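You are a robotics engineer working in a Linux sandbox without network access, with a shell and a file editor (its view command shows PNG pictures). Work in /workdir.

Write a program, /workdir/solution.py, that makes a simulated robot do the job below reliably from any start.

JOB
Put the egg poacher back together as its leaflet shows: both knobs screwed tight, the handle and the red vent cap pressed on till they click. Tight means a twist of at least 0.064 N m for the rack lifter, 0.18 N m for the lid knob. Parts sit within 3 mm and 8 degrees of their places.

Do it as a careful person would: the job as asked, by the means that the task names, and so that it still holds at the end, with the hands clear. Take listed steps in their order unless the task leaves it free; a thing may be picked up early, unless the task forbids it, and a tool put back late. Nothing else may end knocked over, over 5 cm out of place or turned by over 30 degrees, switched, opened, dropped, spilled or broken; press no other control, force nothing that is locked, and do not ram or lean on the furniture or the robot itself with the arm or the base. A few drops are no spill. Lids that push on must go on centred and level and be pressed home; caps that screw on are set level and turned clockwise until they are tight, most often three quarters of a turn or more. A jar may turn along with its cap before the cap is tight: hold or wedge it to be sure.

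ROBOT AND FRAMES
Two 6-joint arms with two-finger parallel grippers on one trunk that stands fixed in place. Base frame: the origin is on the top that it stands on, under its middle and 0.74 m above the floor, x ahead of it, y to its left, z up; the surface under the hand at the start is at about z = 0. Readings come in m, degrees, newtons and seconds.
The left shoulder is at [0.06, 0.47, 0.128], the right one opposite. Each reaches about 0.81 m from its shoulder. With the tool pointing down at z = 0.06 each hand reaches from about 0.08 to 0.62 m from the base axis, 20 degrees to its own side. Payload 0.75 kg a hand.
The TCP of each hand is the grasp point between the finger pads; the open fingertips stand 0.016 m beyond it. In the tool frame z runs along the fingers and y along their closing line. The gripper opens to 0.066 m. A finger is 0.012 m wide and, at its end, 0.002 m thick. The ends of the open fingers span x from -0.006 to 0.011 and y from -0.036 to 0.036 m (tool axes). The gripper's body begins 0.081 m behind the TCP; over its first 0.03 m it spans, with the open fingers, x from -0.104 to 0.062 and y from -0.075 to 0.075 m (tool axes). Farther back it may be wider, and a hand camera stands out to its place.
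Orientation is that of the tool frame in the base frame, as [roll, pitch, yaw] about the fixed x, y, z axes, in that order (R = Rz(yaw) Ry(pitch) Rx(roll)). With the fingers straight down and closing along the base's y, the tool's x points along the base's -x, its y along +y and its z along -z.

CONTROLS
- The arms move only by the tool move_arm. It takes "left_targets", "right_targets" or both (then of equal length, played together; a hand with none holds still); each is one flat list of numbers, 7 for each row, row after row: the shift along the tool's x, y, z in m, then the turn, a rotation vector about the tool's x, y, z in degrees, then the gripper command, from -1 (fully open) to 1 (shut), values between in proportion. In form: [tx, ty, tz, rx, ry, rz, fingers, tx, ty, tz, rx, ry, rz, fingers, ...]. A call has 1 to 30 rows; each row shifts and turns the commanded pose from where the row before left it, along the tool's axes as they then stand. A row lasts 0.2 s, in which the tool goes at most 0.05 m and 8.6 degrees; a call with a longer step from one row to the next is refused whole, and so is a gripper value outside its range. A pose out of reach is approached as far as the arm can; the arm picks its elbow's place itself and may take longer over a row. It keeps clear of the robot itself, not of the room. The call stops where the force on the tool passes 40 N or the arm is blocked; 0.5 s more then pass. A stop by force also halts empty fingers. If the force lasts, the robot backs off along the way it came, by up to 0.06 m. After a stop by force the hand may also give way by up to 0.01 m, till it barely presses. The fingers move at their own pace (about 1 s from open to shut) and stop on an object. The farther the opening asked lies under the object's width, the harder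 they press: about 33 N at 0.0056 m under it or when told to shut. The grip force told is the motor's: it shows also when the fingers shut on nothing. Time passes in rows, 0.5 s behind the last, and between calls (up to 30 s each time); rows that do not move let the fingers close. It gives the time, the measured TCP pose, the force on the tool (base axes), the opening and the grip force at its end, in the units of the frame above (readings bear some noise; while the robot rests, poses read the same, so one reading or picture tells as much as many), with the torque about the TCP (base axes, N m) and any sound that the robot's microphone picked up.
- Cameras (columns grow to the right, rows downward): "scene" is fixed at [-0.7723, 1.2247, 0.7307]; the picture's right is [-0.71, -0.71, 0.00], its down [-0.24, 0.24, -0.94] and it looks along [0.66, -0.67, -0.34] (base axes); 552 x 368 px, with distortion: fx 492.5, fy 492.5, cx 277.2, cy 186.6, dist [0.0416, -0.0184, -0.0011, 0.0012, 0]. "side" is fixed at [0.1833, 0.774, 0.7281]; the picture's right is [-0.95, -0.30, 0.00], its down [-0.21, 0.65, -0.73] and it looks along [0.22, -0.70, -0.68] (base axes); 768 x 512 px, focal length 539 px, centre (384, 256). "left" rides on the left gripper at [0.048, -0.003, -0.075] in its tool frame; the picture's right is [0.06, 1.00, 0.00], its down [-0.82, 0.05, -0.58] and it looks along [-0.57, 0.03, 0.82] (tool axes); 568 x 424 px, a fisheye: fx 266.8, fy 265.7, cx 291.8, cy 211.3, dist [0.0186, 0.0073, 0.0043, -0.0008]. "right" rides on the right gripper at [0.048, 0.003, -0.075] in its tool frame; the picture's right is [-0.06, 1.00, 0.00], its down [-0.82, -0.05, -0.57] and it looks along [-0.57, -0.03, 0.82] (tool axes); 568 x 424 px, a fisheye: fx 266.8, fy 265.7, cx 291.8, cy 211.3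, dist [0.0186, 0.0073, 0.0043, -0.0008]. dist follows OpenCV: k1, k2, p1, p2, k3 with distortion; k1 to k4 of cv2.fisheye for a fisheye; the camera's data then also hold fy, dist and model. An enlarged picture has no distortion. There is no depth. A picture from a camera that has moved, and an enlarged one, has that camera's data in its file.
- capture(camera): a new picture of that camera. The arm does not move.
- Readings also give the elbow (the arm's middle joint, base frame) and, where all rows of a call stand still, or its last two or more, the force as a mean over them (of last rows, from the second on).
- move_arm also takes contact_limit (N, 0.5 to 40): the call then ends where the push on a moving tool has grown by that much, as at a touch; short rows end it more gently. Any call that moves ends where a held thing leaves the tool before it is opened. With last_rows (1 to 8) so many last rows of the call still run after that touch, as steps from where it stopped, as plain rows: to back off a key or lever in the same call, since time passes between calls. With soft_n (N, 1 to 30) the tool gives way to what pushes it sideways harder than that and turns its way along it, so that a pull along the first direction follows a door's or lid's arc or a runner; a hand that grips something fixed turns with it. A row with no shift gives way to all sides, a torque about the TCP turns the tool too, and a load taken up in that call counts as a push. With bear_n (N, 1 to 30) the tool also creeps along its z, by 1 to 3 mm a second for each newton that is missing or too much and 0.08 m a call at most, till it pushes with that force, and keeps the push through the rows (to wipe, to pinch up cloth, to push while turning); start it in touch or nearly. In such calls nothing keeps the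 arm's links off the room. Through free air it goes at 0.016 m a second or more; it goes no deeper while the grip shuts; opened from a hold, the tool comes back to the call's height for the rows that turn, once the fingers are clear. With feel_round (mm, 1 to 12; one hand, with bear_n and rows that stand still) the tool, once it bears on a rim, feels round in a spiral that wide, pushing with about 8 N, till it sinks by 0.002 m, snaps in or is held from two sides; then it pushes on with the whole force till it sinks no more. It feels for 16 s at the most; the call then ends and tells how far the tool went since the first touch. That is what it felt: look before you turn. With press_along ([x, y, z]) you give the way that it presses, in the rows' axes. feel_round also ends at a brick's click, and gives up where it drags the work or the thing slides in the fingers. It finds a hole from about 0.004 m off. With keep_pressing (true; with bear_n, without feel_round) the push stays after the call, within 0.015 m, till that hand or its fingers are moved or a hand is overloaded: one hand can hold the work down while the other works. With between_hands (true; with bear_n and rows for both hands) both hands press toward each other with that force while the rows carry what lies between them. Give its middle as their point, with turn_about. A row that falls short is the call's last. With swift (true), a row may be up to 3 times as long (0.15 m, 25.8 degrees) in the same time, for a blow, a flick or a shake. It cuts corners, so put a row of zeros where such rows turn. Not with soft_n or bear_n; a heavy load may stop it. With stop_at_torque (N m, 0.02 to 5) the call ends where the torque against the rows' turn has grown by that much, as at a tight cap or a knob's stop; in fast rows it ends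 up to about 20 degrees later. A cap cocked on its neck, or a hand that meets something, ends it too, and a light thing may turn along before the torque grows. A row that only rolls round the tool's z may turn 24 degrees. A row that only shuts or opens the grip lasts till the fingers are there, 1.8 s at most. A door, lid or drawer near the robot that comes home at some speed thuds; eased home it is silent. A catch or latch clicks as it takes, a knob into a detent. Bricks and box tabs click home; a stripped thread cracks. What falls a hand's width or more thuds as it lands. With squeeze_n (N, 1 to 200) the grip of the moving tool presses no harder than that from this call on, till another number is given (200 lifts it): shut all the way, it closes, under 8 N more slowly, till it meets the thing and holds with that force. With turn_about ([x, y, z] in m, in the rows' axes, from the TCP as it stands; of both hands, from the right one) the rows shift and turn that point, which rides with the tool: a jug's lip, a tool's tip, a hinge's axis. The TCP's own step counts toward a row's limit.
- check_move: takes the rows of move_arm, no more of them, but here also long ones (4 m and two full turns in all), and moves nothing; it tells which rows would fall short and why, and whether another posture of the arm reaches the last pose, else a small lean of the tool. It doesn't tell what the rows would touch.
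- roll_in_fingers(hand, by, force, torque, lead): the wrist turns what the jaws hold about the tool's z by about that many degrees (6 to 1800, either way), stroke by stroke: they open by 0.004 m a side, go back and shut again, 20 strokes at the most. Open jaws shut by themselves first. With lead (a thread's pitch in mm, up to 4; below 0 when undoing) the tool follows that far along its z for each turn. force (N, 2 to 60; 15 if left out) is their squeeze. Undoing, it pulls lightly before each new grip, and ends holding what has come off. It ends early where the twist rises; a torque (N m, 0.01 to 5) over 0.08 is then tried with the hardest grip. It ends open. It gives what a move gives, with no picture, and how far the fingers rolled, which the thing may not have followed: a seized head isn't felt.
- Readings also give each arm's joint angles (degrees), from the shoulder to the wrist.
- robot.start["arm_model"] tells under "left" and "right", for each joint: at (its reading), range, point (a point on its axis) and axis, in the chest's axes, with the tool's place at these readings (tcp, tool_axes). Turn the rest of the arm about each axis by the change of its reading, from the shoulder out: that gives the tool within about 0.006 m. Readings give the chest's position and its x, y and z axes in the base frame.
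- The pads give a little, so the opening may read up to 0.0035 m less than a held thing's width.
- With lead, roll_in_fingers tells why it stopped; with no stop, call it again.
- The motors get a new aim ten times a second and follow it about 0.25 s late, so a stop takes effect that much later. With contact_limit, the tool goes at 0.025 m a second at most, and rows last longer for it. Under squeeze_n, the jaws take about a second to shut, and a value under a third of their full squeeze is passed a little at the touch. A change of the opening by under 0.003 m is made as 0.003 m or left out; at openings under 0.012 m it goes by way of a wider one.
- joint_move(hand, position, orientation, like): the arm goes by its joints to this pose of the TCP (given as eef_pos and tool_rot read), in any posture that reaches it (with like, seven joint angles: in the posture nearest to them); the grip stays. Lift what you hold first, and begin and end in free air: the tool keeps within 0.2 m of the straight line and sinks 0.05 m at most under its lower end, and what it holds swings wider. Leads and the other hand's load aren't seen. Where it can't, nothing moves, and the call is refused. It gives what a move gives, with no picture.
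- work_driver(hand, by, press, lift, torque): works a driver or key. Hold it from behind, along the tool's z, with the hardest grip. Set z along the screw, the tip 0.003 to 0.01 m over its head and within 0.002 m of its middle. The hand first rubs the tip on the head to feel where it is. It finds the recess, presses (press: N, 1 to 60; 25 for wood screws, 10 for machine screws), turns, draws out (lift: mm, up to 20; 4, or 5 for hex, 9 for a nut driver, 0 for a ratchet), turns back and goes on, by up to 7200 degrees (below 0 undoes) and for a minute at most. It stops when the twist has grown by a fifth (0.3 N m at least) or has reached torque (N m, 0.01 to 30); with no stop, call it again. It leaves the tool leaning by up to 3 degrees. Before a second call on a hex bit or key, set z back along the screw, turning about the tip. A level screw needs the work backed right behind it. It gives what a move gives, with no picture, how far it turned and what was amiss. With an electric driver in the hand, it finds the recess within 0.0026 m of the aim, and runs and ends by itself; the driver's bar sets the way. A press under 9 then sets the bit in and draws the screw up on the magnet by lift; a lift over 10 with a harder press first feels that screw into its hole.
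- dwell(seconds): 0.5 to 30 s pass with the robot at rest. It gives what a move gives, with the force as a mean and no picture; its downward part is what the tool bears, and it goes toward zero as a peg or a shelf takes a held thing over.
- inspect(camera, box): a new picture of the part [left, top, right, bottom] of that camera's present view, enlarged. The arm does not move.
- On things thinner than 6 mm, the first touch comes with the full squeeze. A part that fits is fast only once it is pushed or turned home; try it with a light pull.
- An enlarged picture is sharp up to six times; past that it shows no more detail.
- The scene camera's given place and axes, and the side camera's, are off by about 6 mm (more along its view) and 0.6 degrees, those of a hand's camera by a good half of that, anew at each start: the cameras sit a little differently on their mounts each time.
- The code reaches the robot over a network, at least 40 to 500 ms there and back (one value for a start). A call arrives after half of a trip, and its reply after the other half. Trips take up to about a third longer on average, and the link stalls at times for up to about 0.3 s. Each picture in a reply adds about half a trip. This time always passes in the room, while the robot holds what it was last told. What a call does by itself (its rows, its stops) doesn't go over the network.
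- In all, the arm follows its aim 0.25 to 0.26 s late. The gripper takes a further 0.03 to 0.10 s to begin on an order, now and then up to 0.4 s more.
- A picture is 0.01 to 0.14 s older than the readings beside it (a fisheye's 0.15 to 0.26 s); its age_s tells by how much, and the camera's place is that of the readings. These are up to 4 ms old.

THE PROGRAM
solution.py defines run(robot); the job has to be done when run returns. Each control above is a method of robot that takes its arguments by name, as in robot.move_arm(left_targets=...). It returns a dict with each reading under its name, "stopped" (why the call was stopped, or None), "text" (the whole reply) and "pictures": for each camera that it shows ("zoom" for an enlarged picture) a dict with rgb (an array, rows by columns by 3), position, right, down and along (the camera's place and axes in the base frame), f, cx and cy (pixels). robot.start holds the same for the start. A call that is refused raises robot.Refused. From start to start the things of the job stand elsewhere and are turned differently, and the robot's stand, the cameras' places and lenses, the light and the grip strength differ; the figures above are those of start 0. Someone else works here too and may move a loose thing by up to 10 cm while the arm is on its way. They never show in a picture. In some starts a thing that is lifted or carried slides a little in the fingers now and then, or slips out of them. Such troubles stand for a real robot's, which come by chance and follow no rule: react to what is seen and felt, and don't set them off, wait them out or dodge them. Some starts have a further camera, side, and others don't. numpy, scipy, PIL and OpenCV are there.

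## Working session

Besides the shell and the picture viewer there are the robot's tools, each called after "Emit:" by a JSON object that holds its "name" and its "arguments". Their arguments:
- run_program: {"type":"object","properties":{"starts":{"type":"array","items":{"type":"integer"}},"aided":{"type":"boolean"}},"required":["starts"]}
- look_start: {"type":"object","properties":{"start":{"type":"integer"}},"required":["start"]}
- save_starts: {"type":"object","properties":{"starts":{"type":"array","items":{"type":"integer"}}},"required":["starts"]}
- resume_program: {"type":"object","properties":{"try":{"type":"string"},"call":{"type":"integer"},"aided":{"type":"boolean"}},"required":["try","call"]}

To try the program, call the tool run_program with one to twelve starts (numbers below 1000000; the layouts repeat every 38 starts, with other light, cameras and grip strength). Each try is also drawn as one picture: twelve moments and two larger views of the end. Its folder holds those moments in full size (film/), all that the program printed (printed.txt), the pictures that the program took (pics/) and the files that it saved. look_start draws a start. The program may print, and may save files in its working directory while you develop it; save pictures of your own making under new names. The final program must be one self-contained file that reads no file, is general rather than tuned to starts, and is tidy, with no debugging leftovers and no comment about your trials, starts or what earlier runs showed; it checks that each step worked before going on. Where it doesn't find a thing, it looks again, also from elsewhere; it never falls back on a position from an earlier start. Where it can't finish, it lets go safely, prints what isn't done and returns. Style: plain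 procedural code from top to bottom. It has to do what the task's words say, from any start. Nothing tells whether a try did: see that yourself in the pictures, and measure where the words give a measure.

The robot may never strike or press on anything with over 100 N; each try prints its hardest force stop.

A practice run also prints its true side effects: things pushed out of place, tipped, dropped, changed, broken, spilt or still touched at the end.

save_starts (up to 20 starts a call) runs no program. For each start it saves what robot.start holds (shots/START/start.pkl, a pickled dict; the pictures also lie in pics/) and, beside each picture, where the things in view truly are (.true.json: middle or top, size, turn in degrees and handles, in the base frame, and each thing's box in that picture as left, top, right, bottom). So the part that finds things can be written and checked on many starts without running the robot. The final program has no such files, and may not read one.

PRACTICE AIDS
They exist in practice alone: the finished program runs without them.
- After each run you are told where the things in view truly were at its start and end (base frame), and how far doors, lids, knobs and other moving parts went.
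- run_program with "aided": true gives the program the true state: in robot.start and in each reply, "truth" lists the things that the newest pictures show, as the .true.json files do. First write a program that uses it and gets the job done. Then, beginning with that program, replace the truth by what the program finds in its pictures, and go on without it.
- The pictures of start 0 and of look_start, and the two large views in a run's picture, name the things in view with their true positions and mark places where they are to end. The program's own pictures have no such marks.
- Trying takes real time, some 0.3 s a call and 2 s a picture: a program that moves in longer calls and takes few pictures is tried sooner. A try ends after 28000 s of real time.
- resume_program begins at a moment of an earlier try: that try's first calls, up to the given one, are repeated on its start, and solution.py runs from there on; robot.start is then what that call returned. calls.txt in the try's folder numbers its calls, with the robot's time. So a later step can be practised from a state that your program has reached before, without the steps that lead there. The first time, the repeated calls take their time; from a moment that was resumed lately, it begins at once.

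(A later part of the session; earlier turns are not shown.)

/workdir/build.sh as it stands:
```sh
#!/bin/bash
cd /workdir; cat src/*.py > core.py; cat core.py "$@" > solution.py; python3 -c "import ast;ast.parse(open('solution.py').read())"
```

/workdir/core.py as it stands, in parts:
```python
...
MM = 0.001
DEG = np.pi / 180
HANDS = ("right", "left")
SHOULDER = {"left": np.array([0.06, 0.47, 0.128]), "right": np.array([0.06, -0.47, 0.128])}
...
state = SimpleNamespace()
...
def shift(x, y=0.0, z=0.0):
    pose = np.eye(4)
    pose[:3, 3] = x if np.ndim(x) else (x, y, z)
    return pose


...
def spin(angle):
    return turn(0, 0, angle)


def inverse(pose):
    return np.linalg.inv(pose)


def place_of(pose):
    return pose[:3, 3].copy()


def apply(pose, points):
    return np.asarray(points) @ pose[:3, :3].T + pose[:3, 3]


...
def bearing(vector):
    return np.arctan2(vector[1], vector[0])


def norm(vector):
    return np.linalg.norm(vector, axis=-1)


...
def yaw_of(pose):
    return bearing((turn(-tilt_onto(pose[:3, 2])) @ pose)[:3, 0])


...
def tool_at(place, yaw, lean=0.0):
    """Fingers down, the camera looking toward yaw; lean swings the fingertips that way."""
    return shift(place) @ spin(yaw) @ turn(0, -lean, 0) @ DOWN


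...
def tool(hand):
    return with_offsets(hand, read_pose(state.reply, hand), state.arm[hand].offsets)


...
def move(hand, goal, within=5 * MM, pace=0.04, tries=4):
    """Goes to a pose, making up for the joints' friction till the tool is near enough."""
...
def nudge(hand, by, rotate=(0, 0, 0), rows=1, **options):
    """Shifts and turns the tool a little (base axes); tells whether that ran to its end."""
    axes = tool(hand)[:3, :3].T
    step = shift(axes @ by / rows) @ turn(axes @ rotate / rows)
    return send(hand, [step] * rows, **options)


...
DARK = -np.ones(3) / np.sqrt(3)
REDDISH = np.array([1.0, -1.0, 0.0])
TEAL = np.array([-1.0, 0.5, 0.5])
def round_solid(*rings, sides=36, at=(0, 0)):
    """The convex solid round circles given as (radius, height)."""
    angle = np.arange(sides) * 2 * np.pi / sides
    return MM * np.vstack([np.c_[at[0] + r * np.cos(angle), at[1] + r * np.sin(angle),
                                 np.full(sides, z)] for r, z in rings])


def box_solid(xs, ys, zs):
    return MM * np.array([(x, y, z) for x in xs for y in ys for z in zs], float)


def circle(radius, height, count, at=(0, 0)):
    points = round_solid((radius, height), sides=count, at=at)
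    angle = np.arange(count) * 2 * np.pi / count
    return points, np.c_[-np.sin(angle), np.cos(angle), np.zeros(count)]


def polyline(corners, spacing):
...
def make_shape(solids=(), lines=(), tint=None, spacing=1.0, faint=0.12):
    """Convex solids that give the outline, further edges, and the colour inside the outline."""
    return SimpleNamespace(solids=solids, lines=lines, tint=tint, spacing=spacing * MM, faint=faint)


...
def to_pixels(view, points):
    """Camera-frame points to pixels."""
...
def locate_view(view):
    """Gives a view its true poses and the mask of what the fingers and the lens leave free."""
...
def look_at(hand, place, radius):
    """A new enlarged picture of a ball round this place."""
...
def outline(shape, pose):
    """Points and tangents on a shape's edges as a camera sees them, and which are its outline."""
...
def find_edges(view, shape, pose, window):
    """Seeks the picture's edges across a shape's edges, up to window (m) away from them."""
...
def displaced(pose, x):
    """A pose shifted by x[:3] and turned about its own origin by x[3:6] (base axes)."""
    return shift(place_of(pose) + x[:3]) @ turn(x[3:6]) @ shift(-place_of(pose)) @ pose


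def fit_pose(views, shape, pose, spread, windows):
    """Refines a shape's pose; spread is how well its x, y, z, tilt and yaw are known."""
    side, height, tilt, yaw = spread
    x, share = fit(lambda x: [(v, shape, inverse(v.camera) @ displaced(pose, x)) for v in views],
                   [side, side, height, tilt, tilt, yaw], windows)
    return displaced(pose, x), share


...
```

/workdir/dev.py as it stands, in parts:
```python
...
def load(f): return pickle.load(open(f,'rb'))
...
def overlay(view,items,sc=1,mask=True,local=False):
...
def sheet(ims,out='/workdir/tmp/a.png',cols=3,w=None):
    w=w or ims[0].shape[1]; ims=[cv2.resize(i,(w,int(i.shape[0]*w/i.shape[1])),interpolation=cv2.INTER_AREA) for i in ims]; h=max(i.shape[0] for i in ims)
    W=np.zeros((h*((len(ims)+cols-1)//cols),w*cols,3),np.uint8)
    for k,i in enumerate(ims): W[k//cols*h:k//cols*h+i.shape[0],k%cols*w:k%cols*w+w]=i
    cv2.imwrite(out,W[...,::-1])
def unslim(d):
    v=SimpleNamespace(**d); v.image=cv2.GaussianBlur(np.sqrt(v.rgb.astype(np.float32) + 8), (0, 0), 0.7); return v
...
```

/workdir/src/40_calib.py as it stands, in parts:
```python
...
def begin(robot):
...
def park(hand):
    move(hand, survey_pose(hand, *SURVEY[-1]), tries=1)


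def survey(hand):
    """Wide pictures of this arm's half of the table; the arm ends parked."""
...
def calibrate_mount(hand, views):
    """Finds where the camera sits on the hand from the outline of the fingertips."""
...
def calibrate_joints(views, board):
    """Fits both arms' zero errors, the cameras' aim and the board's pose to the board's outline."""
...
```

View /workdir/tmp/a.png

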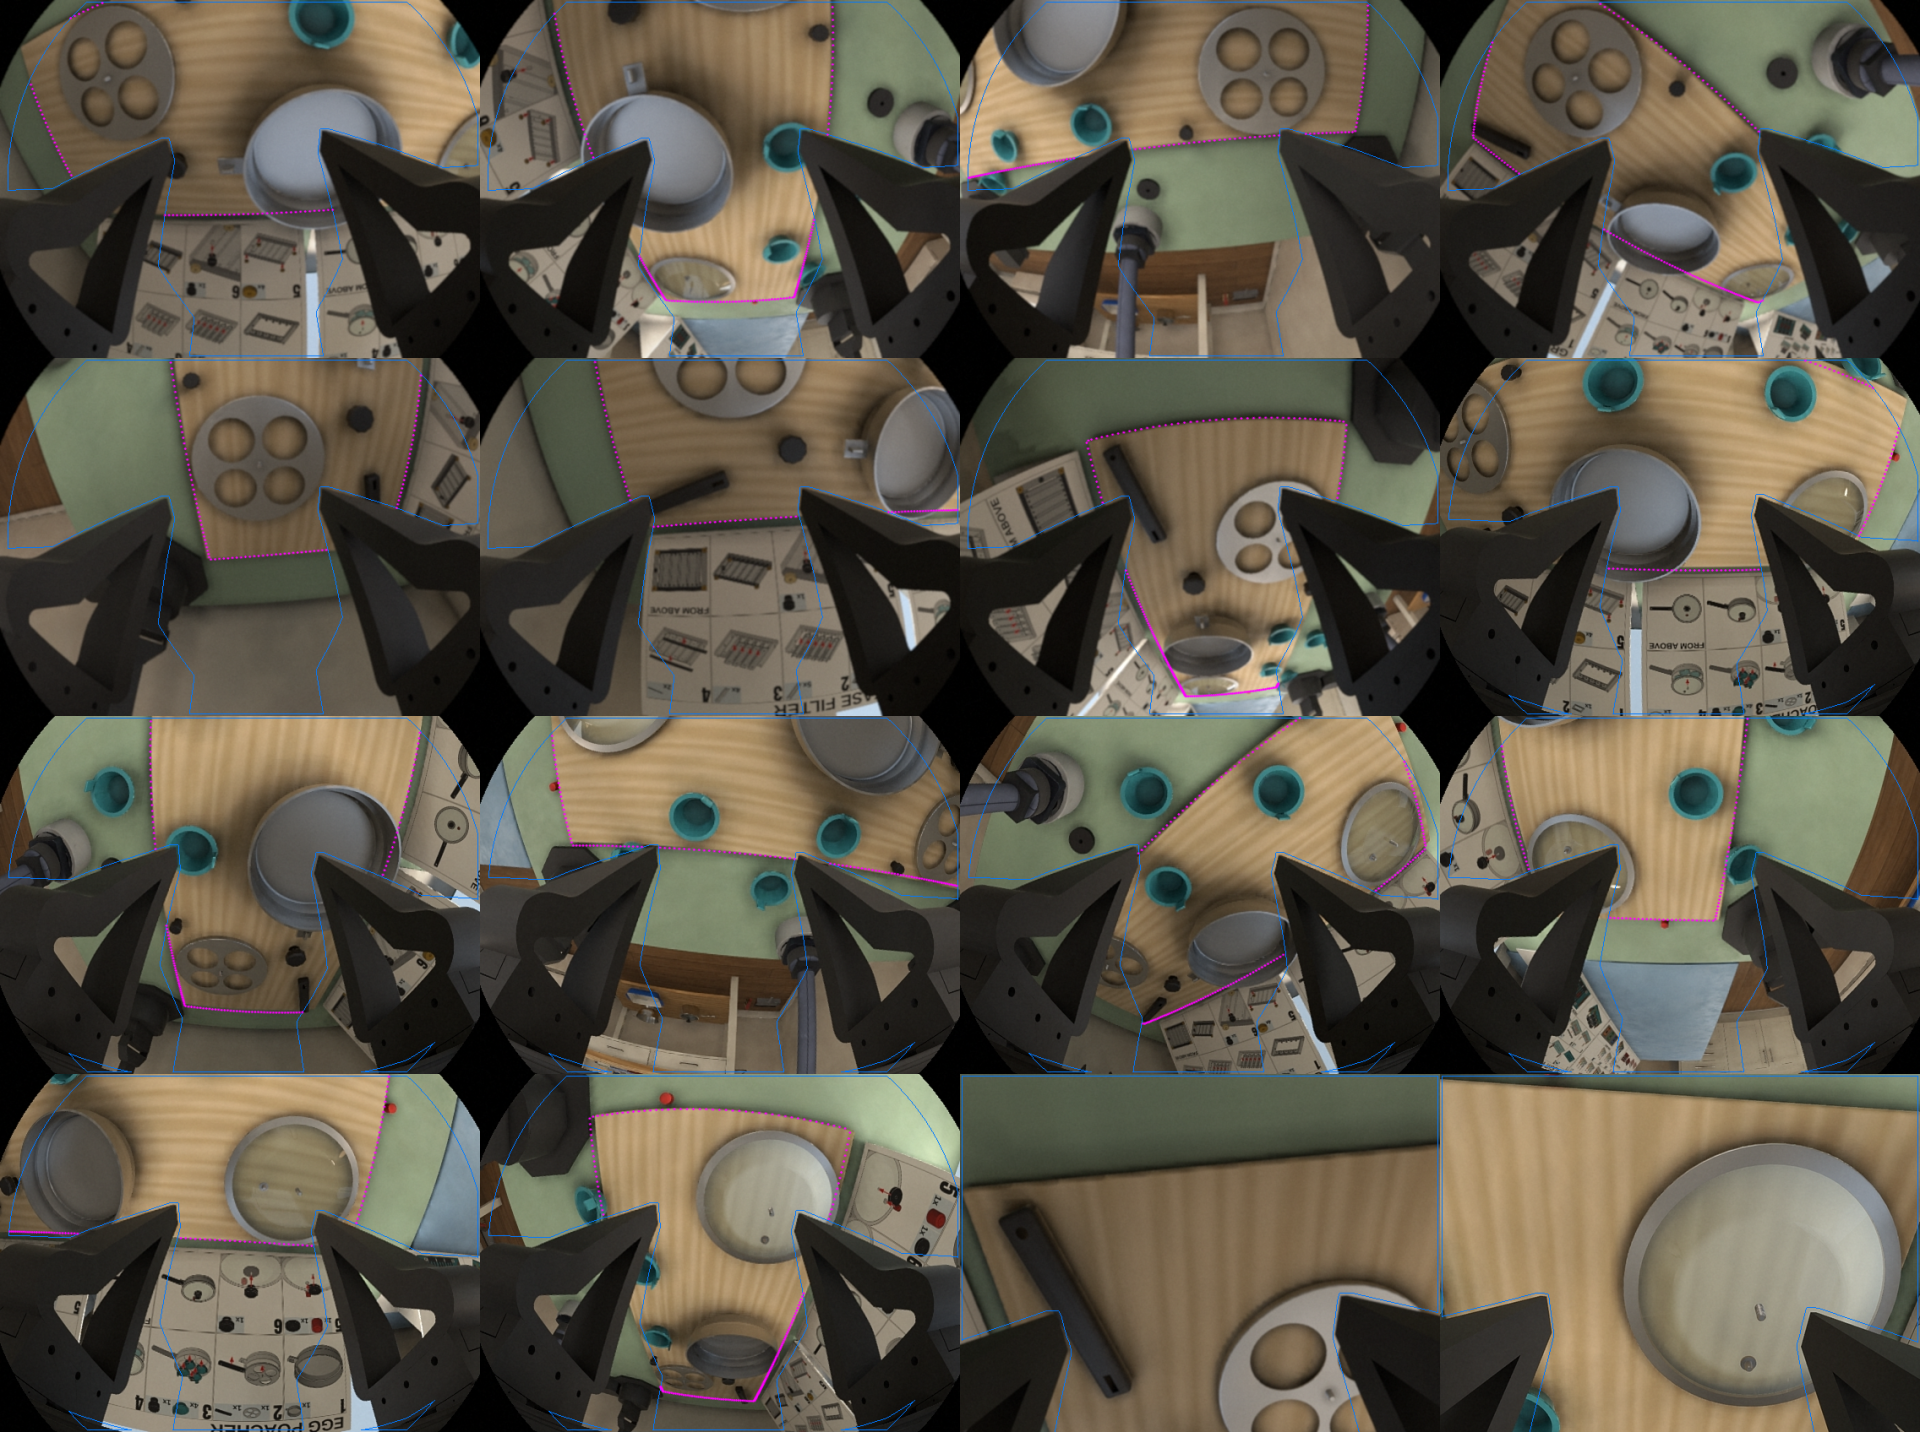

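```bash
cd /workdir && cat >> src/40_calib.py <<'EOF'
def calibrate():
    """Surveys the table with both hands, calibrates on the pictures and returns them."""
    park("left")
    views = []
    for hand in HANDS:
        wide = survey(hand)
        tips = look_at(hand, apply(tool(hand), [0.004, 0, 0.008]), 0.05)
        calibrate_mount(hand, wide[::2] + [tips])
        views += [locate_view(view) for view in wide]
    share, arms, state.board = calibrate_joints(views, state.board)
    for hand in HANDS:
        state.arm[hand].offsets, state.arm[hand].mount = arms[hand]
    return [locate_view(view) for view in views]


EOF
cat > tmp/d_close.py <<'EOF'
import pickle
def slim(v):
    d=dict(vars(v)); d.pop('image'); d.pop('free',None); return d
def run(robot):
    begin(robot)
    V=calibrate()
    out={'views':[slim(v) for v in V],'close':{}}
    T={}
    for t in robot.start['truth']: T.setdefault(t['name'],[]).append(t)
    def c(n,k=0): return np.array(T[n][k]['centre'])
    pan=c('poacher pan')+[0,.016,0]
    cups=sorted([np.array(t['centre']) for t in T['poaching cup']],key=lambda p:p[1])
    jobs=[('right','lifter',c('rack lifter'),.03),('right','guard',c('finger guard'),.04),('right','cup',cups[0],.06),('right','stud',c('poacher rack'),.025),('right','rack',c('poacher rack'),.12),
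          ('right','knob',c('lid knob'),.04),('right','handle',c('poacher handle'),.10),('right','slot',c('poacher handle')+[-.005,.06,0],.03),('right','tab',pan+[0,-.115,-.005],.035),('right','pan',pan,.14),
          ('left','lid',c('poacher lid'),.13),('left','nipple',c('poacher lid')+[.022,0,.008],.04),('left','cap',c('vent cap'),.025),('left','cup2',cups[2],.06)]
    last='right'
    for hand,name,p,r in jobs:
        if hand!=last: park(last)
        last=hand
        az=bearing(p-SHOULDER[hand]); vs=[]
        for dy,back,up in ((-75,.03,.07),(0,.07,.06),(75,.03,.07),(150,0,.07)):
            yaw=az+dy*DEG
            if r>.09: back+=.03; up+=.07
            q=p-back*np.array([np.cos(yaw),np.sin(yaw),0]); q[2]=max(q[2]+up,.095)
            o=q-SHOULDER[hand]; d=norm(o[:2]); lim=np.sqrt(.59**2-(o[2]+.2)**2)
            q[:2]=SHOULDER[hand][:2]+o[:2]*np.clip(d,.3,lim)/d
            q[0]=np.clip(q[0],.16,.47)
            move(hand,tool_at(q,yaw),tries=1)
            vs.append(slim(look_at(hand,p,r)))
        out['close'][name]=vs
        nudge(hand,np.array([0,0,.04]))
    out['start']={k:v for k,v in robot.start.items()}; out['arm']={h:(a.offsets,a.mount) for h,a in state.arm.items()}; out['board']=state.board
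    pickle.dump(out,open('close.pkl','wb'))
EOF
./build.sh tmp/d_close.py
```

```text
(no output)
```

Emit:
{"name": "run_program", "arguments": {"starts": [27,20], "aided": true}}

```text
start 27: the program ran to its end; ended at 329 s after 162 calls; force stops 0; side effects: none; picture: runs/012_start27/film.png
truly, at the start (base frame, m): poacher pan middle [0.405, -0.001, 0.041], turned -90.0 degrees; poacher rack middle [0.275, -0.25, 0.022], turned -90.0 degrees; poaching cup middle [0.138, 0.323, 0.022], turned 127.0 degrees; poaching cup middle [0.235, 0.213, 0.034], turned -125.0 degrees; poaching cup middle [0.121, 0.102, 0.022], turned 36.0 degrees; poaching cup middle [0.235, 0.009, 0.034], turned -100.0 degrees; poacher lid middle [0.41, 0.25, 0.032], turned -90.0 degrees; finger guard middle [0.205, -0.08, 0.016], turned -90.0 degrees; rack lifter middle [0.265, -0.11, 0.024], turned -90.0 degrees; lid knob middle [0.486, -0.207, 0.027], turned -49.0 degrees; vent cap middle [0.439, 0.383, 0.02], turned 109.0 degrees; poacher handle middle [0.422, -0.23, 0.021], turned -98.0 degrees; poacher board middle [0.35, 0.015, 0.006], turned -90.0 degrees; grease filter leaflet middle [0.644, -0.205, 0.133], turned -90.0 degrees; egg poacher leaflet middle [0.644, 0.235, 0.133], turned -90.0 degrees
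truly, at the end (base frame, m): poacher pan middle [0.405, -0.001, 0.041], turned -90.0 degrees; poacher rack middle [0.275, -0.25, 0.022], turned -90.0 degrees; poaching cup middle [0.138, 0.323, 0.022], turned 127.0 degrees; poaching cup middle [0.235, 0.213, 0.034], turned -125.0 degrees; poaching cup middle [0.121, 0.102, 0.022], turned 36.0 degrees; poaching cup middle [0.235, 0.009, 0.034], turned -100.0 degrees; poacher lid middle [0.41, 0.25, 0.032], turned -90.0 degrees; finger guard middle [0.205, -0.08, 0.016], turned -90.0 degrees; rack lifter middle [0.265, -0.11, 0.024], turned -90.0 degrees; lid knob middle [0.486, -0.207, 0.027], turned -49.0 degrees; vent cap middle [0.439, 0.383, 0.02], turned 109.0 degrees; poacher handle middle [0.422, -0.23, 0.021], turned -98.0 degrees; poacher board middle [0.35, 0.015, 0.006], turned -90.0 degrees; grease filter leaflet middle [0.644, -0.205, 0.133], turned -90.0 degrees; egg poacher leaflet middle [0.644, 0.235, 0.133], turned -90.0 degrees

start 20: the program ran to its end; ended at 334 s after 164 calls; force stops 0; side effects: none; picture: runs/012_start20/film.png
truly, at the start (base frame, m): poacher pan middle [0.405, -0.001, 0.041], turned -90.0 degrees; poacher rack middle [0.275, -0.25, 0.022], turned -90.0 degrees; poaching cup middle [0.203, 0.381, 0.034], turned -23.0 degrees; poaching cup middle [0.211, 0.246, 0.034], turned 130.0 degrees; poaching cup middle [0.235, 0.111, 0.034], turned -65.0 degrees; poaching cup middle [0.235, 0.009, 0.034], turned -100.0 degrees; poacher lid middle [0.41, 0.25, 0.032], turned -90.0 degrees; finger guard middle [0.104, 0.046, 0.004], turned -8.0 degrees; rack lifter middle [0.454, -0.27, 0.024], turned -106.0 degrees; lid knob middle [0.42, -0.165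, 0.027], turned -67.0 degrees; vent cap middle [0.401, 0.386, 0.02], turned -55.0 degrees; poacher handle middle [0.406, -0.296, 0.021], turned -96.0 degrees; poacher board middle [0.35, 0.015, 0.006], turned -90.0 degrees; grease filter leaflet middle [0.644, -0.205, 0.133], turned -90.0 degrees; egg poacher leaflet middle [0.644, 0.235, 0.133], turned -90.0 degrees
truly, at the end (base frame, m): poacher pan middle [0.405, -0.001, 0.041], turned -90.0 degrees; poacher rack middle [0.275, -0.25, 0.022], turned -90.0 degrees; poaching cup middle [0.203, 0.381, 0.034], turned -23.0 degrees; poaching cup middle [0.211, 0.246, 0.034], turned 130.0 degrees; poaching cup middle [0.235, 0.111, 0.034], turned -65.0 degrees; poaching cup middle [0.235, 0.009, 0.034], turned -100.0 degrees; poacher lid middle [0.41, 0.25, 0.032], turned -90.0 degrees; finger guard middle [0.104, 0.046, 0.004], turned -8.0 degrees; rack lifter middle [0.454, -0.27, 0.024], turned -106.0 degrees; lid knob middle [0.42, -0.165, 0.027], turned -67.0 degrees; vent cap middle [0.401, 0.386, 0.02], turned -55.0 degrees; poacher handle middle [0.406, -0.296, 0.021], turned -96.0 degrees; poacher board middle [0.35, 0.015, 0.006], turned -90.0 degrees; grease filter leaflet middle [0.644, -0.205, 0.133], turned -90.0 degrees; egg poacher leaflet middle [0.644, 0.235, 0.133], turned -90.0 degrees
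```

```bash
cd /workdir && cat >> dev.py <<'EOF'
def load_close(d):
    S=load(d+'/close.pkl'); begin(SimpleNamespace(start=S['start']))
    for h in HANDS: state.arm[h].offsets,state.arm[h].mount=S['arm'][h]
    state.board=S['board']
    return [locate_view(unslim(v)) for v in S['views']],{k:[locate_view(unslim(v)) for v in vs] for k,vs in S['close'].items()},S['start']['truth']
def truth_pose(tr,name,k=0):
    t=sorted([t for t in tr if t['name']==name],key=lambda t:t['centre'][1])[k]
    return shift(t['centre'][0],t['centre'][1],t['foot_top_z'][0])@spin(t['yaw']*DEG)
def fit_shape(groups,make,P,free,windows=(2,1.5,1,.7,.5,.5),spread=(.005,.005,1e-4,.1)):
    """groups: list of [views,pose]; per-view small shift allowed"""
    from scipy.spatial import cKDTree
    P=dict(P)
    for w in windows:
        sh=make(**P); J=[];R=[];W=[]; nv=sum(len(g[0]) for g in groups); n=len(free)+6*len(groups)+3*nv; vi=0
        dense=[]
        for k in [None]+list(free):
            Q=dict(P)
            if k: Q[k]+=.05
            s=make(**Q); s.spacing/=8; dense.append(s)
        for gi,g in enumerate(groups):
            for v in g[0]:
                if not hasattr(v,'d'): v.d=np.zeros(3)
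                T=inverse(v.camera)@shift(v.d)@g[1]; e=find_edges(v,sh,T,w*MM); vi+=1
                if e is None: continue
                base=to_pixels(v,apply(T,e.points)); j=np.zeros((len(base),n))
                def off(s):
                    pts,tg,_=outline(s,T); px=to_pixels(v,apply(T,pts)); al=to_pixels(v,apply(T,pts+1e-4*tg))-px; al/=norm(al)[:,None]+1e-12
                    i=cKDTree(np.c_[px,30*al]).query(np.c_[base,30*np.c_[-e.across[:,1],e.across[:,0]]])[1]; nn=np.c_[al[i,1],-al[i,0]]
                    return ((px[i]-base)*nn).sum(1)
                o0=off(dense[0]); mmpx=v.focal[0]*MM/norm(apply(T,e.points))
                for k in range(len(free)): j[:,k]=np.clip((off(dense[k+1])-o0)/.05,-1.5*mmpx,1.5*mmpx)
                sp=np.array([spread[0],spread[0],spread[1],spread[2],spread[2],spread[3]])
                for k in range(6):
                    T2=inverse(v.camera)@shift(v.d)@displaced(g[1],np.eye(6)[k]*sp*1e-3)
                    j[:,len(free)+6*gi+k]=((to_pixels(v,apply(T2,e.points))-base)*e.across).sum(1)*1e3
                for k in range(3): j[:,len(free)+6*len(groups)+3*(vi-1)+k]=j[:,len(free)+6*gi+k]/sp[k]*1e-4
                J.append(j*3/e.reach);R.append(e.miss*3/e.reach);W.append(e.weight)
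        J=np.vstack(J);R=np.concatenate(R);W=np.concatenate(W); x=np.zeros(n)
        prior=np.r_[np.zeros(len(free)+6*len(groups)),np.concatenate([v.d/1e-4 for g in groups for v in g[0]])]
        for _ in range(8):
            t=.3*W/(1+(R-J@x)**2)**2; x=np.linalg.solve(J.T*t@J+np.eye(n),J.T*t@R-prior)
        for k,f in enumerate(free): P[f]+=x[k]
        vi=0
        for gi,g in enumerate(groups):
            g[1]=displaced(g[1],x[len(free)+6*gi:][:6]*sp)
            for v in g[0]: v.d=v.d+x[len(free)+6*len(groups)+3*vi:][:3]*1e-4; vi+=1
    print({k:round(float(v),2) for k,v in P.items()},'share',round(float(np.mean((abs(R-J@x)<1.5)*(W>.3))),2))
    for g in groups: print('   at',place_of(g[1])/MM,round(yaw_of(g[1])/DEG,1),'view shifts',np.array([norm(v.d)/MM for v in g[0]]))
    return P
EOF
cat > tmp/t3.py <<'EOF'
import sys; sys.path.insert(0,'/workdir')
from dev import *
def lifter(rs,zh,rh,zc,rt,H): return make_shape([round_solid((rs,0),(rs,zh)),round_solid((rh,zh),(rh,zc),(rt,H))],[circle(rt,H,40)],DARK,.7)
def knob(rs,zs,zh,rh,zc,rt,H): return make_shape([round_solid((rs,0),(rs,zs)),round_solid((rs,zs),(rh,zh),(rh,zc),(rt,H))],[circle(rt,H,50)],DARK,1)
def guard(r,H,ri): return make_shape([round_solid((r,0),(r,H),sides=60)],[circle(ri,H,24)],DARK,1)
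def cap(r,H): return make_shape([round_solid((r,0),(r,H))],[circle(r,H,40)],REDDISH,.7)
def cup(rb,rc,z0,ro,z1,ri,x0,x1,y,H): return make_shape([round_solid((rb,0),(rc,z0),sides=48),round_solid((ro,z0),(ro,z1),sides=60),box_solid((x0,x1),(-y,y),(z1,H))],[circle(ri,z1,100)],TEAL,1.5)
jobs={'lifter':(lifter,dict(rs=7,zh=11,rh=10.2,zc=22.5,rt=9,H=24),'rack lifter',0,['H']),
'knob':(knob,dict(rs=10,zs=11,zh=15,rh=18.5,zc=26,rt=16,H=29),'lid knob',0,[]),
'guard':(guard,dict(r=22,H=8,ri=3.5),'finger guard',0,[]),
'cap':(cap,dict(r=7.5,H=15),'vent cap',0,[]),
'cup':(cup,dict(rb=21,rc=29,z0=25.5,ro=33,z1=27.5,ri=27,x0=32,x1=35,y=7,H=43),'poaching cup',0,[])}
G={k:[] for k in jobs}
for s in (27,20):
    V,C,tr=load_close(f'runs/012_start{s}'); print(place_of(state.board)/MM,yaw_of(state.board)/DEG)
    for k,(make,P,name,i,fix) in jobs.items():
      for key,ii in ([(k,0)]+([('cup2',2)] if k=='cup' else [])):
        p0=truth_pose(tr,name,ii); p,sh=fit_pose(C[key],make(**P),p0,(.01,.003,1e-4,.1),MM*np.array([15,10,6,4,2,1]))
        print(s,key,(place_of(p)-place_of(p0))/MM,round(sh,2)); G[k].append([C[key],p])
ims=[]
for k,(make,P,name,i,fix) in jobs.items():
    P=fit_shape(G[k],make,P,list(P))
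    ims+=[overlay(v,[(make(**P),shift(v.d)@G[k][0][1])]) for v in G[k][0][0]]
sheet(ims,cols=4,w=400)
EOF
python3 tmp/t3.py
```

```text
[342.47  15.69   0.  ] 0.2447528041450921
27 lifter [-7.55  0.58  0.39] 0.89
27 knob [-7.    2.27  0.22] 0.65
27 guard [-7.45 -0.03 -0.31] 0.95
27 cap [-6.7   0.04 -1.93] 0.5
27 cup [-7.75  0.02  0.46] 0.38
27 cup2 [-7.32 -0.87  1.52] 0.41
[360.01  16.9    0.  ] -0.07490749663111008
20 lifter [9.52 2.31 2.09] 0.89
20 knob [9.7  2.12 1.27] 0.61
20 guard [10.11  2.28  0.04] 0.77
20 cap [10.06  1.1   0.64] 0.65
20 cup [9.37 2.38 0.4 ] 0.43
20 cup2 [10.21 -1.59  2.34] 0.38
{'rs': 6.88, 'zh': 12.44, 'rh': 10.44, 'zc': 22.48, 'rt': 9.01, 'H': 24.8} share 0.67
   at [ 257.56 -109.42   11.65] -87.5 view shifts [0.14 0.1  0.12 0.04]
   at [ 463.54 -267.72   13.44] -103.9 view shifts [0.12 0.08 0.06 0.02]
{'rs': 10.69, 'zs': 11.0, 'zh': 17.03, 'rh': 18.63, 'zc': 26.29, 'rt': 15.68, 'H': 29.91} share 0.44
   at [ 478.92 -204.56   11.64] -50.5 view shifts [0.05 0.01 0.05 0.01]
   at [ 429.8  -162.92   12.46] -69.6 view shifts [0.03 0.04 0.03 0.02]
{'r': 22.0, 'H': 8.15, 'ri': 3.6} share 0.87
   at [197.52 -80.    11.5 ] -90.9 view shifts [0.14 0.12 0.07 0.06]
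   at [114.12  48.08  -0.15] -7.5 view shifts [0.25 0.02 0.39 0.28]
{'r': 7.53, 'H': 12.98} share 0.68
   at [432.28 382.63  11.79] 111.0 view shifts [0.38 0.02 0.38 0.02]
   at [411.03 386.83  14.37] -52.0 view shifts [0.32 0.28 0.39 0.03]
{'rb': 20.96, 'rc': 29.0, 'z0': 25.72, 'ro': 34.61, 'z1': 26.76, 'ri': 28.34, 'x0': 32.0, 'x1': 34.73, 'y': 6.37, 'H': 43.11} share 0.7
   at [226.95   9.34  10.81] -99.1 view shifts [0.17 0.14 0.12 0.08]
   at [227.84 212.25  12.08] -131.9 view shifts [0.04 0.27 0.27 0.06]
   at [244.88  11.51  11.23] -98.6 view shifts [0.22 0.16 0.16 0.39]
   at [221.09 245.    12.89] 131.6 view shifts [0.33 0.29 0.07 0.04]
```

View /workdir/tmp/a.png

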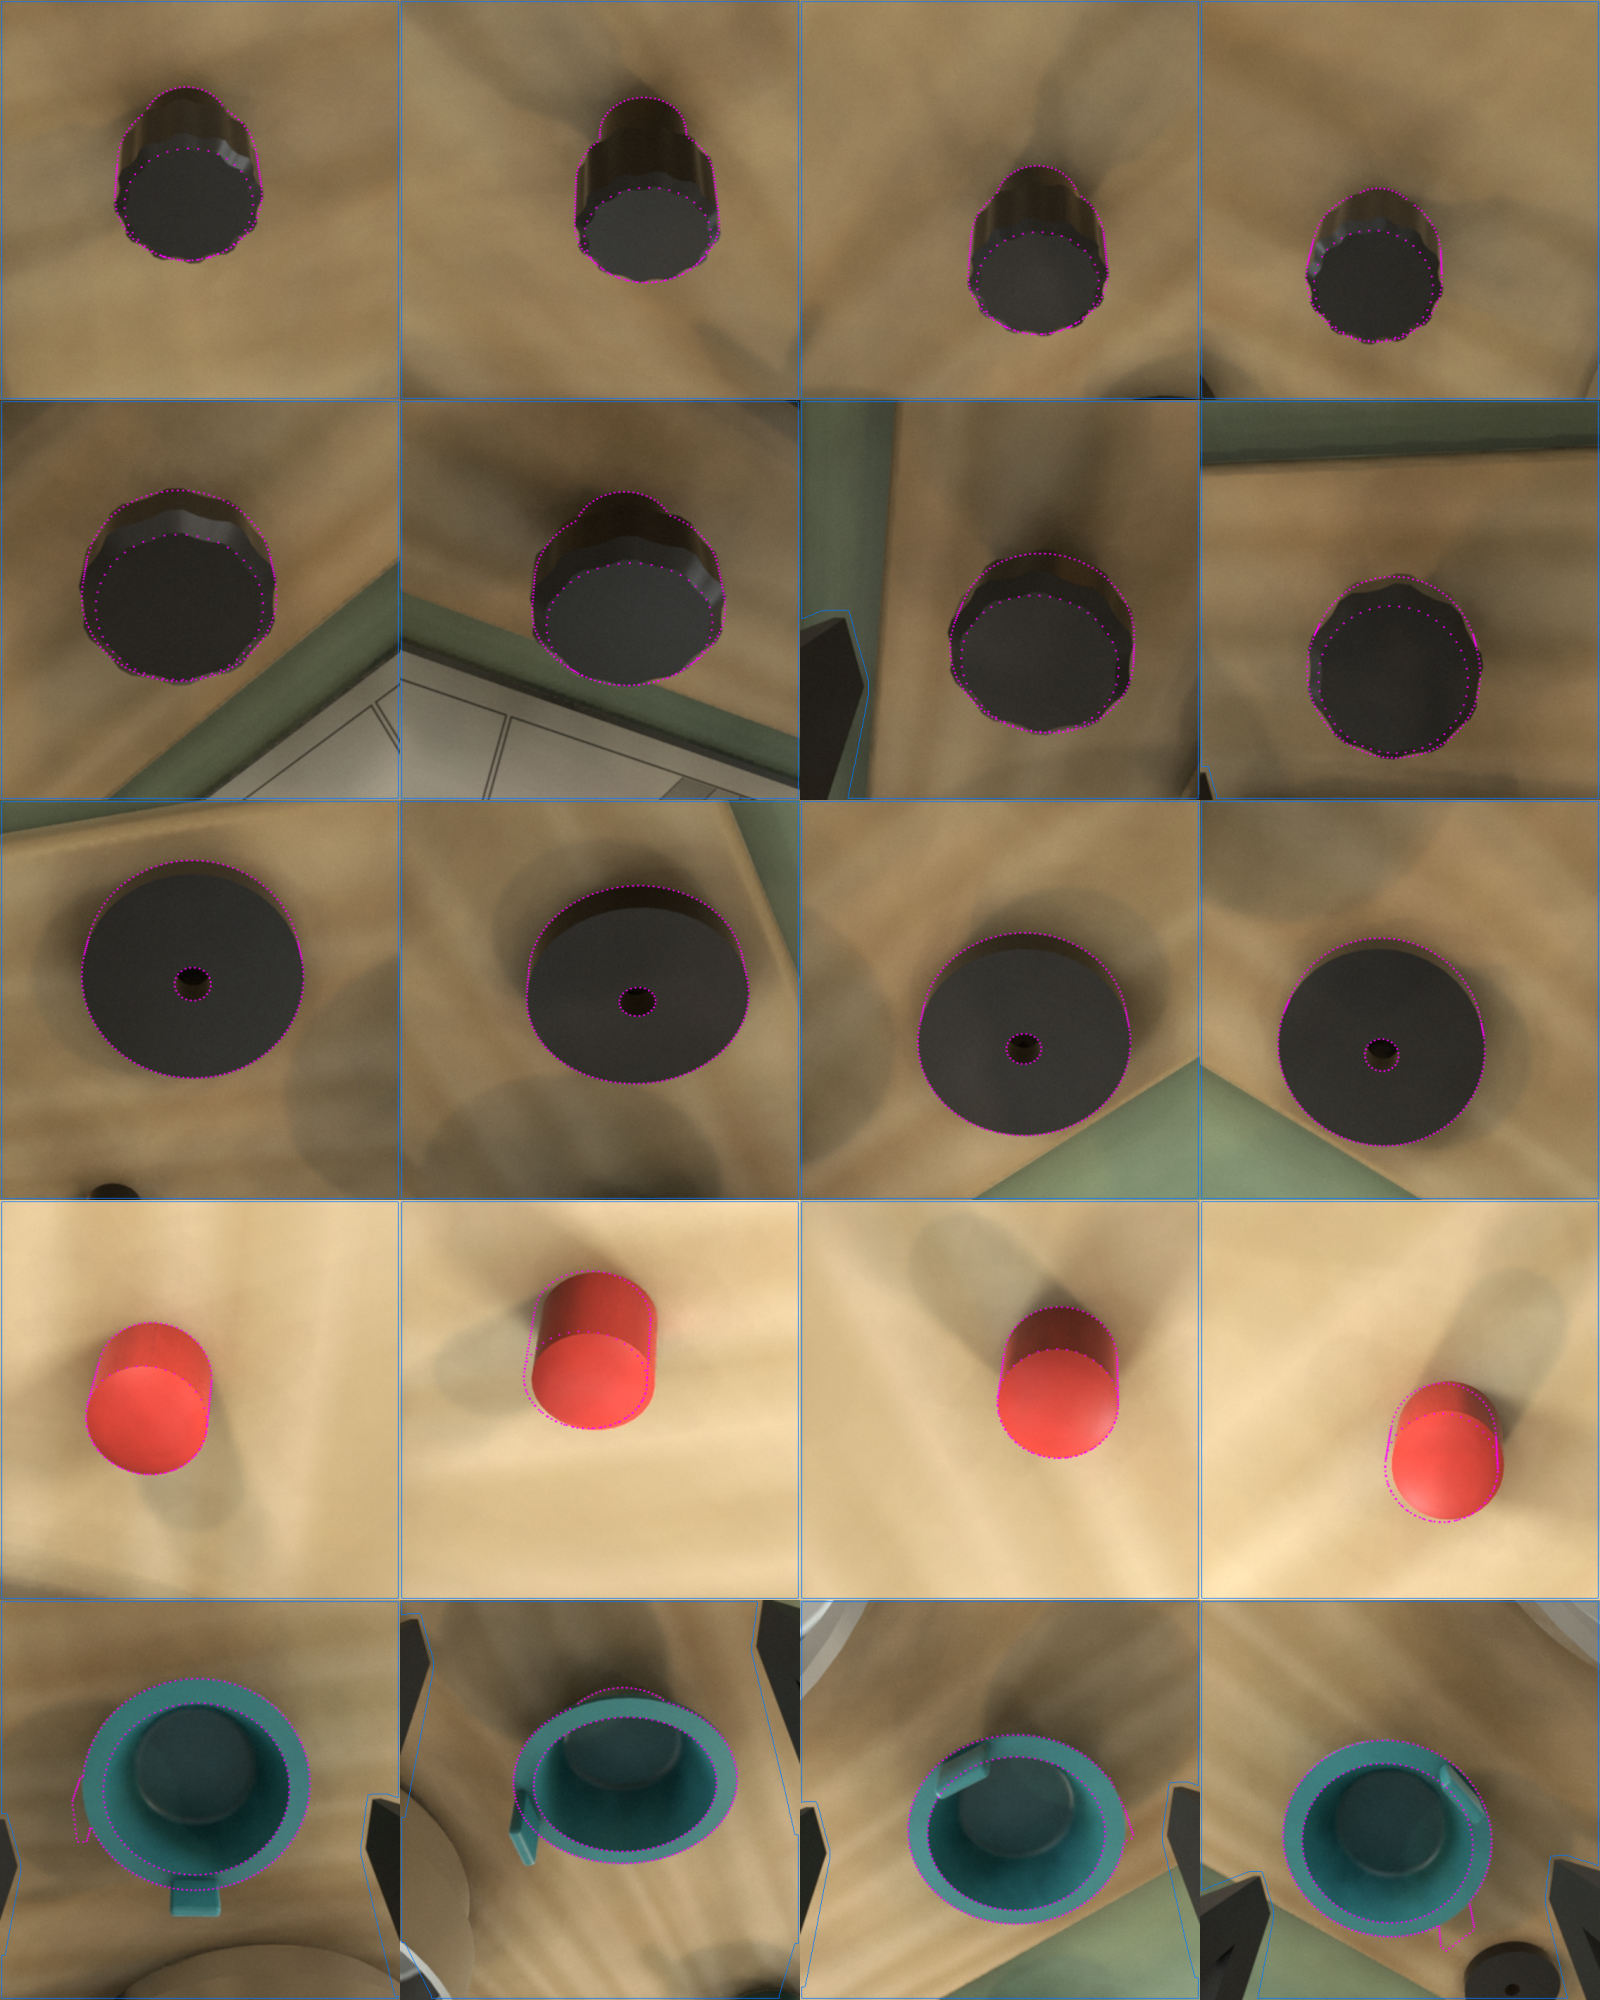

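```bash
cd /workdir && python3 -c "
import pickle
for s in (0,2,9,14,20,27):
    st=pickle.load(open(f'shots/{s}/start.pkl','rb')); print(s,{k:v for k,v in st.items() if 'chest' in k}, st['pictures']['scene']['position'], st['arm_model']['right']['joints'][0] if 'joints' in st['arm_model']['right'] else list(st['arm_model']['right']))
"; cat shots/20/pics/000_right.true.json | head -c 900
```

```text
0 {'chest position': [-0.0, 0.0002, 0.1279], 'chest axes': [[1.0, 0.0004, 0.0], [-0.0004, 1.0, 0.0], [0.0, 0.0, 1.0]]} [-0.7723  1.2247  0.7307] ['at', 'range', 'point', 'axis', 'slides', 'tcp', 'tool_axes']
2 {'chest position': [0.0, 0.0001, 0.1279], 'chest axes': [[1.0, 0.0, 0.0], [0.0, 1.0, 0.0], [0.0, 0.0, 1.0]]} [0.3595 0.9191 0.3731] ['at', 'range', 'point', 'axis', 'slides', 'tcp', 'tool_axes']
9 {'chest position': [-0.0001, -0.0, 0.128], 'chest axes': [[1.0, 0.0, 0.0], [0.0, 1.0, 0.0], [0.0, 0.0, 1.0]]} [0.6396 0.7483 0.5382] ['at', 'range', 'point', 'axis', 'slides', 'tcp', 'tool_axes']
14 {'chest position': [-0.0001, 0.0001, 0.1281], 'chest axes': [[1.0, 0.0, 0.0], [0.0, 1.0, 0.0], [0.0, 0.0, 1.0]]} [0.1844 0.946  0.5225] ['at', 'range', 'point', 'axis', 'slides', 'tcp', 'tool_axes']
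20 {'chest position': [0.0, -0.0, 0.1279], 'chest axes': [[1.0, 0.0004, 0.0], [-0.0004, 1.0, 0.0], [0.0, 0.0, 1.0]]} [-0.0589  1.1779  0.6549] ['at', 'range', 'point', 'axis', 'slides', 'tcp', 'tool_axes']
27 {'chest position': [0.0001, 0.0, 0.1281], 'chest axes': [[1.0, 0.0, 0.0], [0.0, 1.0, 0.0], [0.0, 0.0, 1.0]]} [0.1218 0.8944 0.4769] ['at', 'range', 'point', 'axis', 'slides', 'tcp', 'tool_axes']
{"time_s": 0.0, "things": [{"name": "poacher pan", "centre": [0.405, -0.001, 0.041], "size": [0.23, 0.199, 0.058], "yaw": -90.0, "tilt": 0, "foot_top_z": [0.012, 0.07], "box": [245, 59, 456, 236]}, {"name": "poacher rack", "centre": [0.275, -0.25, 0.022], "size": [0.186, 0.186, 0.02], "yaw": -90.0, "tilt": 0, "foot_top_z": [0.012, 0.032], "box": [39, -24, 211, 164]}, {"name": "poaching cup", "centre": [0.203, 0.381, 0.034], "size": [0.069, 0.066, 0.043], "yaw": -23.0, "tilt": 0, "foot_top_z": [0.012, 0.055], "box": [552, -4, 575, 32]}, {"name": "poaching cup", "centre": [0.211, 0.246, 0.034], "size": [0.069, 0.066, 0.043], "yaw": 130.0, "tilt": 0, "foot_top_z": [0.012, 0.055], "box": [476, -52, 562, 41]}, {"name": "poaching cup", "centre": [0.235, 0.111, 0.034], "size": [0.069, 0.066, 0.043], "yaw": -65.0, "tilt": 0, "foot_top_z": [0.012, 0.055], "box": [398, -42, 479, 39]}, {"name": "po
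```

```bash
cd /workdir && cat > tmp/t4.py <<'EOF'
import sys; sys.path.insert(0,'/workdir')
from dev import *
def rect(x0,x1,y,z,sp): return polyline([(x0,-y,z),(x1,-y,z),(x1,y,z),(x0,y,z),(x0,-y,z)],sp)
def rbox(L,W,H,f):
    a=np.linspace(0,np.pi/2,4)
    return np.vstack([box_solid((-L+f-f*np.cos(t)*np.cos(u),L-f+f*np.cos(t)*np.cos(u)),(-W+f-f*np.cos(t)*np.sin(u),W-f+f*np.cos(t)*np.sin(u)),(f-f*np.sin(t),H-f+f*np.sin(t))) for t in a for u in a])
def handle(L,W,H,f,s0,s1,sy,hx,hr): return make_shape([rbox(L,W,H,f)],[rect(s0,s1,sy,H,.7),circle(hr,H,24,(hx,0))],DARK,1.5)
def rack(r,z,rh,c,rs,H): return make_shape([round_solid((rs,z),(rs,H-1),(rs-.8,H))],[circle(r,z,200)]+[circle(rh,z,100,(a*c,b*c)) for a in (1,-1) for b in (1,-1)],None,.5)
def pan(ro,ri,z,x0,x1,y,zt,t0,t1,ty,zc,H): return make_shape([box_solid((t0,t1),(-ty,ty),(zt,zc))],[circle(ro,z,200),circle(ri,z,200),polyline([(x0,-y,zt),(x1,-y,zt),(x1,y,zt),(x0,y,zt)],.7),rect(t0+1,t1-1,ty-1,H,.7)],None,.7)
def lid(ro,zo,ri,zi,rs,zs,H,ny,nr,nz,nH,nf): return make_shape([round_solid((rs,zs),(rs,H-1),(rs-.8,H)),round_solid((nr,nz),(nr,nH-1),(nr-.8,nH),at=(0,ny))],[circle(ro,zo,200),circle(ri,zi,200),circle(nf,nz,40,(0,ny))],None,.5)
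jobs={'handle':(handle,dict(L=74.5,W=12,H=18,f=4,s0=-70,s1=-53,sy=2.6,hx=63,hr=3.5),'poacher handle',['handle','slot']),
'rack':(rack,dict(r=93,z=8,rh=30.5,c=35.4,rs=3,H=20),'poacher rack',['rack','stud']),
'pan':(pan,dict(ro=98,ri=95,z=58,x0=99,x1=131,y=11,zt=28,t0=110,t1=126,ty=2.3,zc=38,H=40),'poacher pan',['pan','tab']),
'lid':(lid,dict(ro=99,zo=9,ri=88,zi=11,rs=3,zs=22,H=40,ny=45,nr=2.5,nz=22,nH=31,nf=5.5),'poacher lid',['lid','nipple'])}
G={k:[] for k in jobs}
for s in (27,20):
    V,C,tr=load_close(f'runs/012_start{s}'); off=place_of(state.board)-[.35,.015,0]
    for k,(make,P,name,keys) in jobs.items():
        p0=shift(off)@truth_pose(tr,name)@shift(-.016 if k=='pan' else 0); vs=sum((C[x] for x in keys),[])
        p,sh=fit_pose(vs[:4],make(**P),p0,(.003,.002,1e-4,.01),MM*np.array([4,3,2,1]))
        print(s,k,(place_of(p)-place_of(p0))/MM,round(sh,2)); G[k].append([vs,p])
ims=[]
for k,(make,P,name,keys) in jobs.items():
    if len(sys.argv)>1: P=fit_shape(G[k],make,P,[p for p in P if p not in ('z','zo')],windows=(2,1.5,1.5,1,1,.7,.7,.5,.5))
    for g in G[k]: ims+=[overlay(v,[(make(**P),shift(getattr(v,'d',np.zeros(3)))@g[1])]) for v in g[0][4:]]
sheet(ims[8:12]+ims[16:20]+ims[24:28]+ims[0:4],cols=4,w=480)
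EOF
python3 tmp/t4.py
```

```text
27 handle [0.51 0.76 0.13] 0.51
27 rack [ 0.88 -0.31  0.35] 0.8
27 pan [-0.66  0.64  0.46] 0.57
27 lid [-0.51 -1.44 -0.58] 0.49
20 handle [-0.64  0.29  1.45] 0.62
20 rack [-0.83  0.5   0.99] 0.78
20 pan [-0.26  0.27  1.43] 0.57
20 lid [-0.46 -1.22  2.32] 0.73
```

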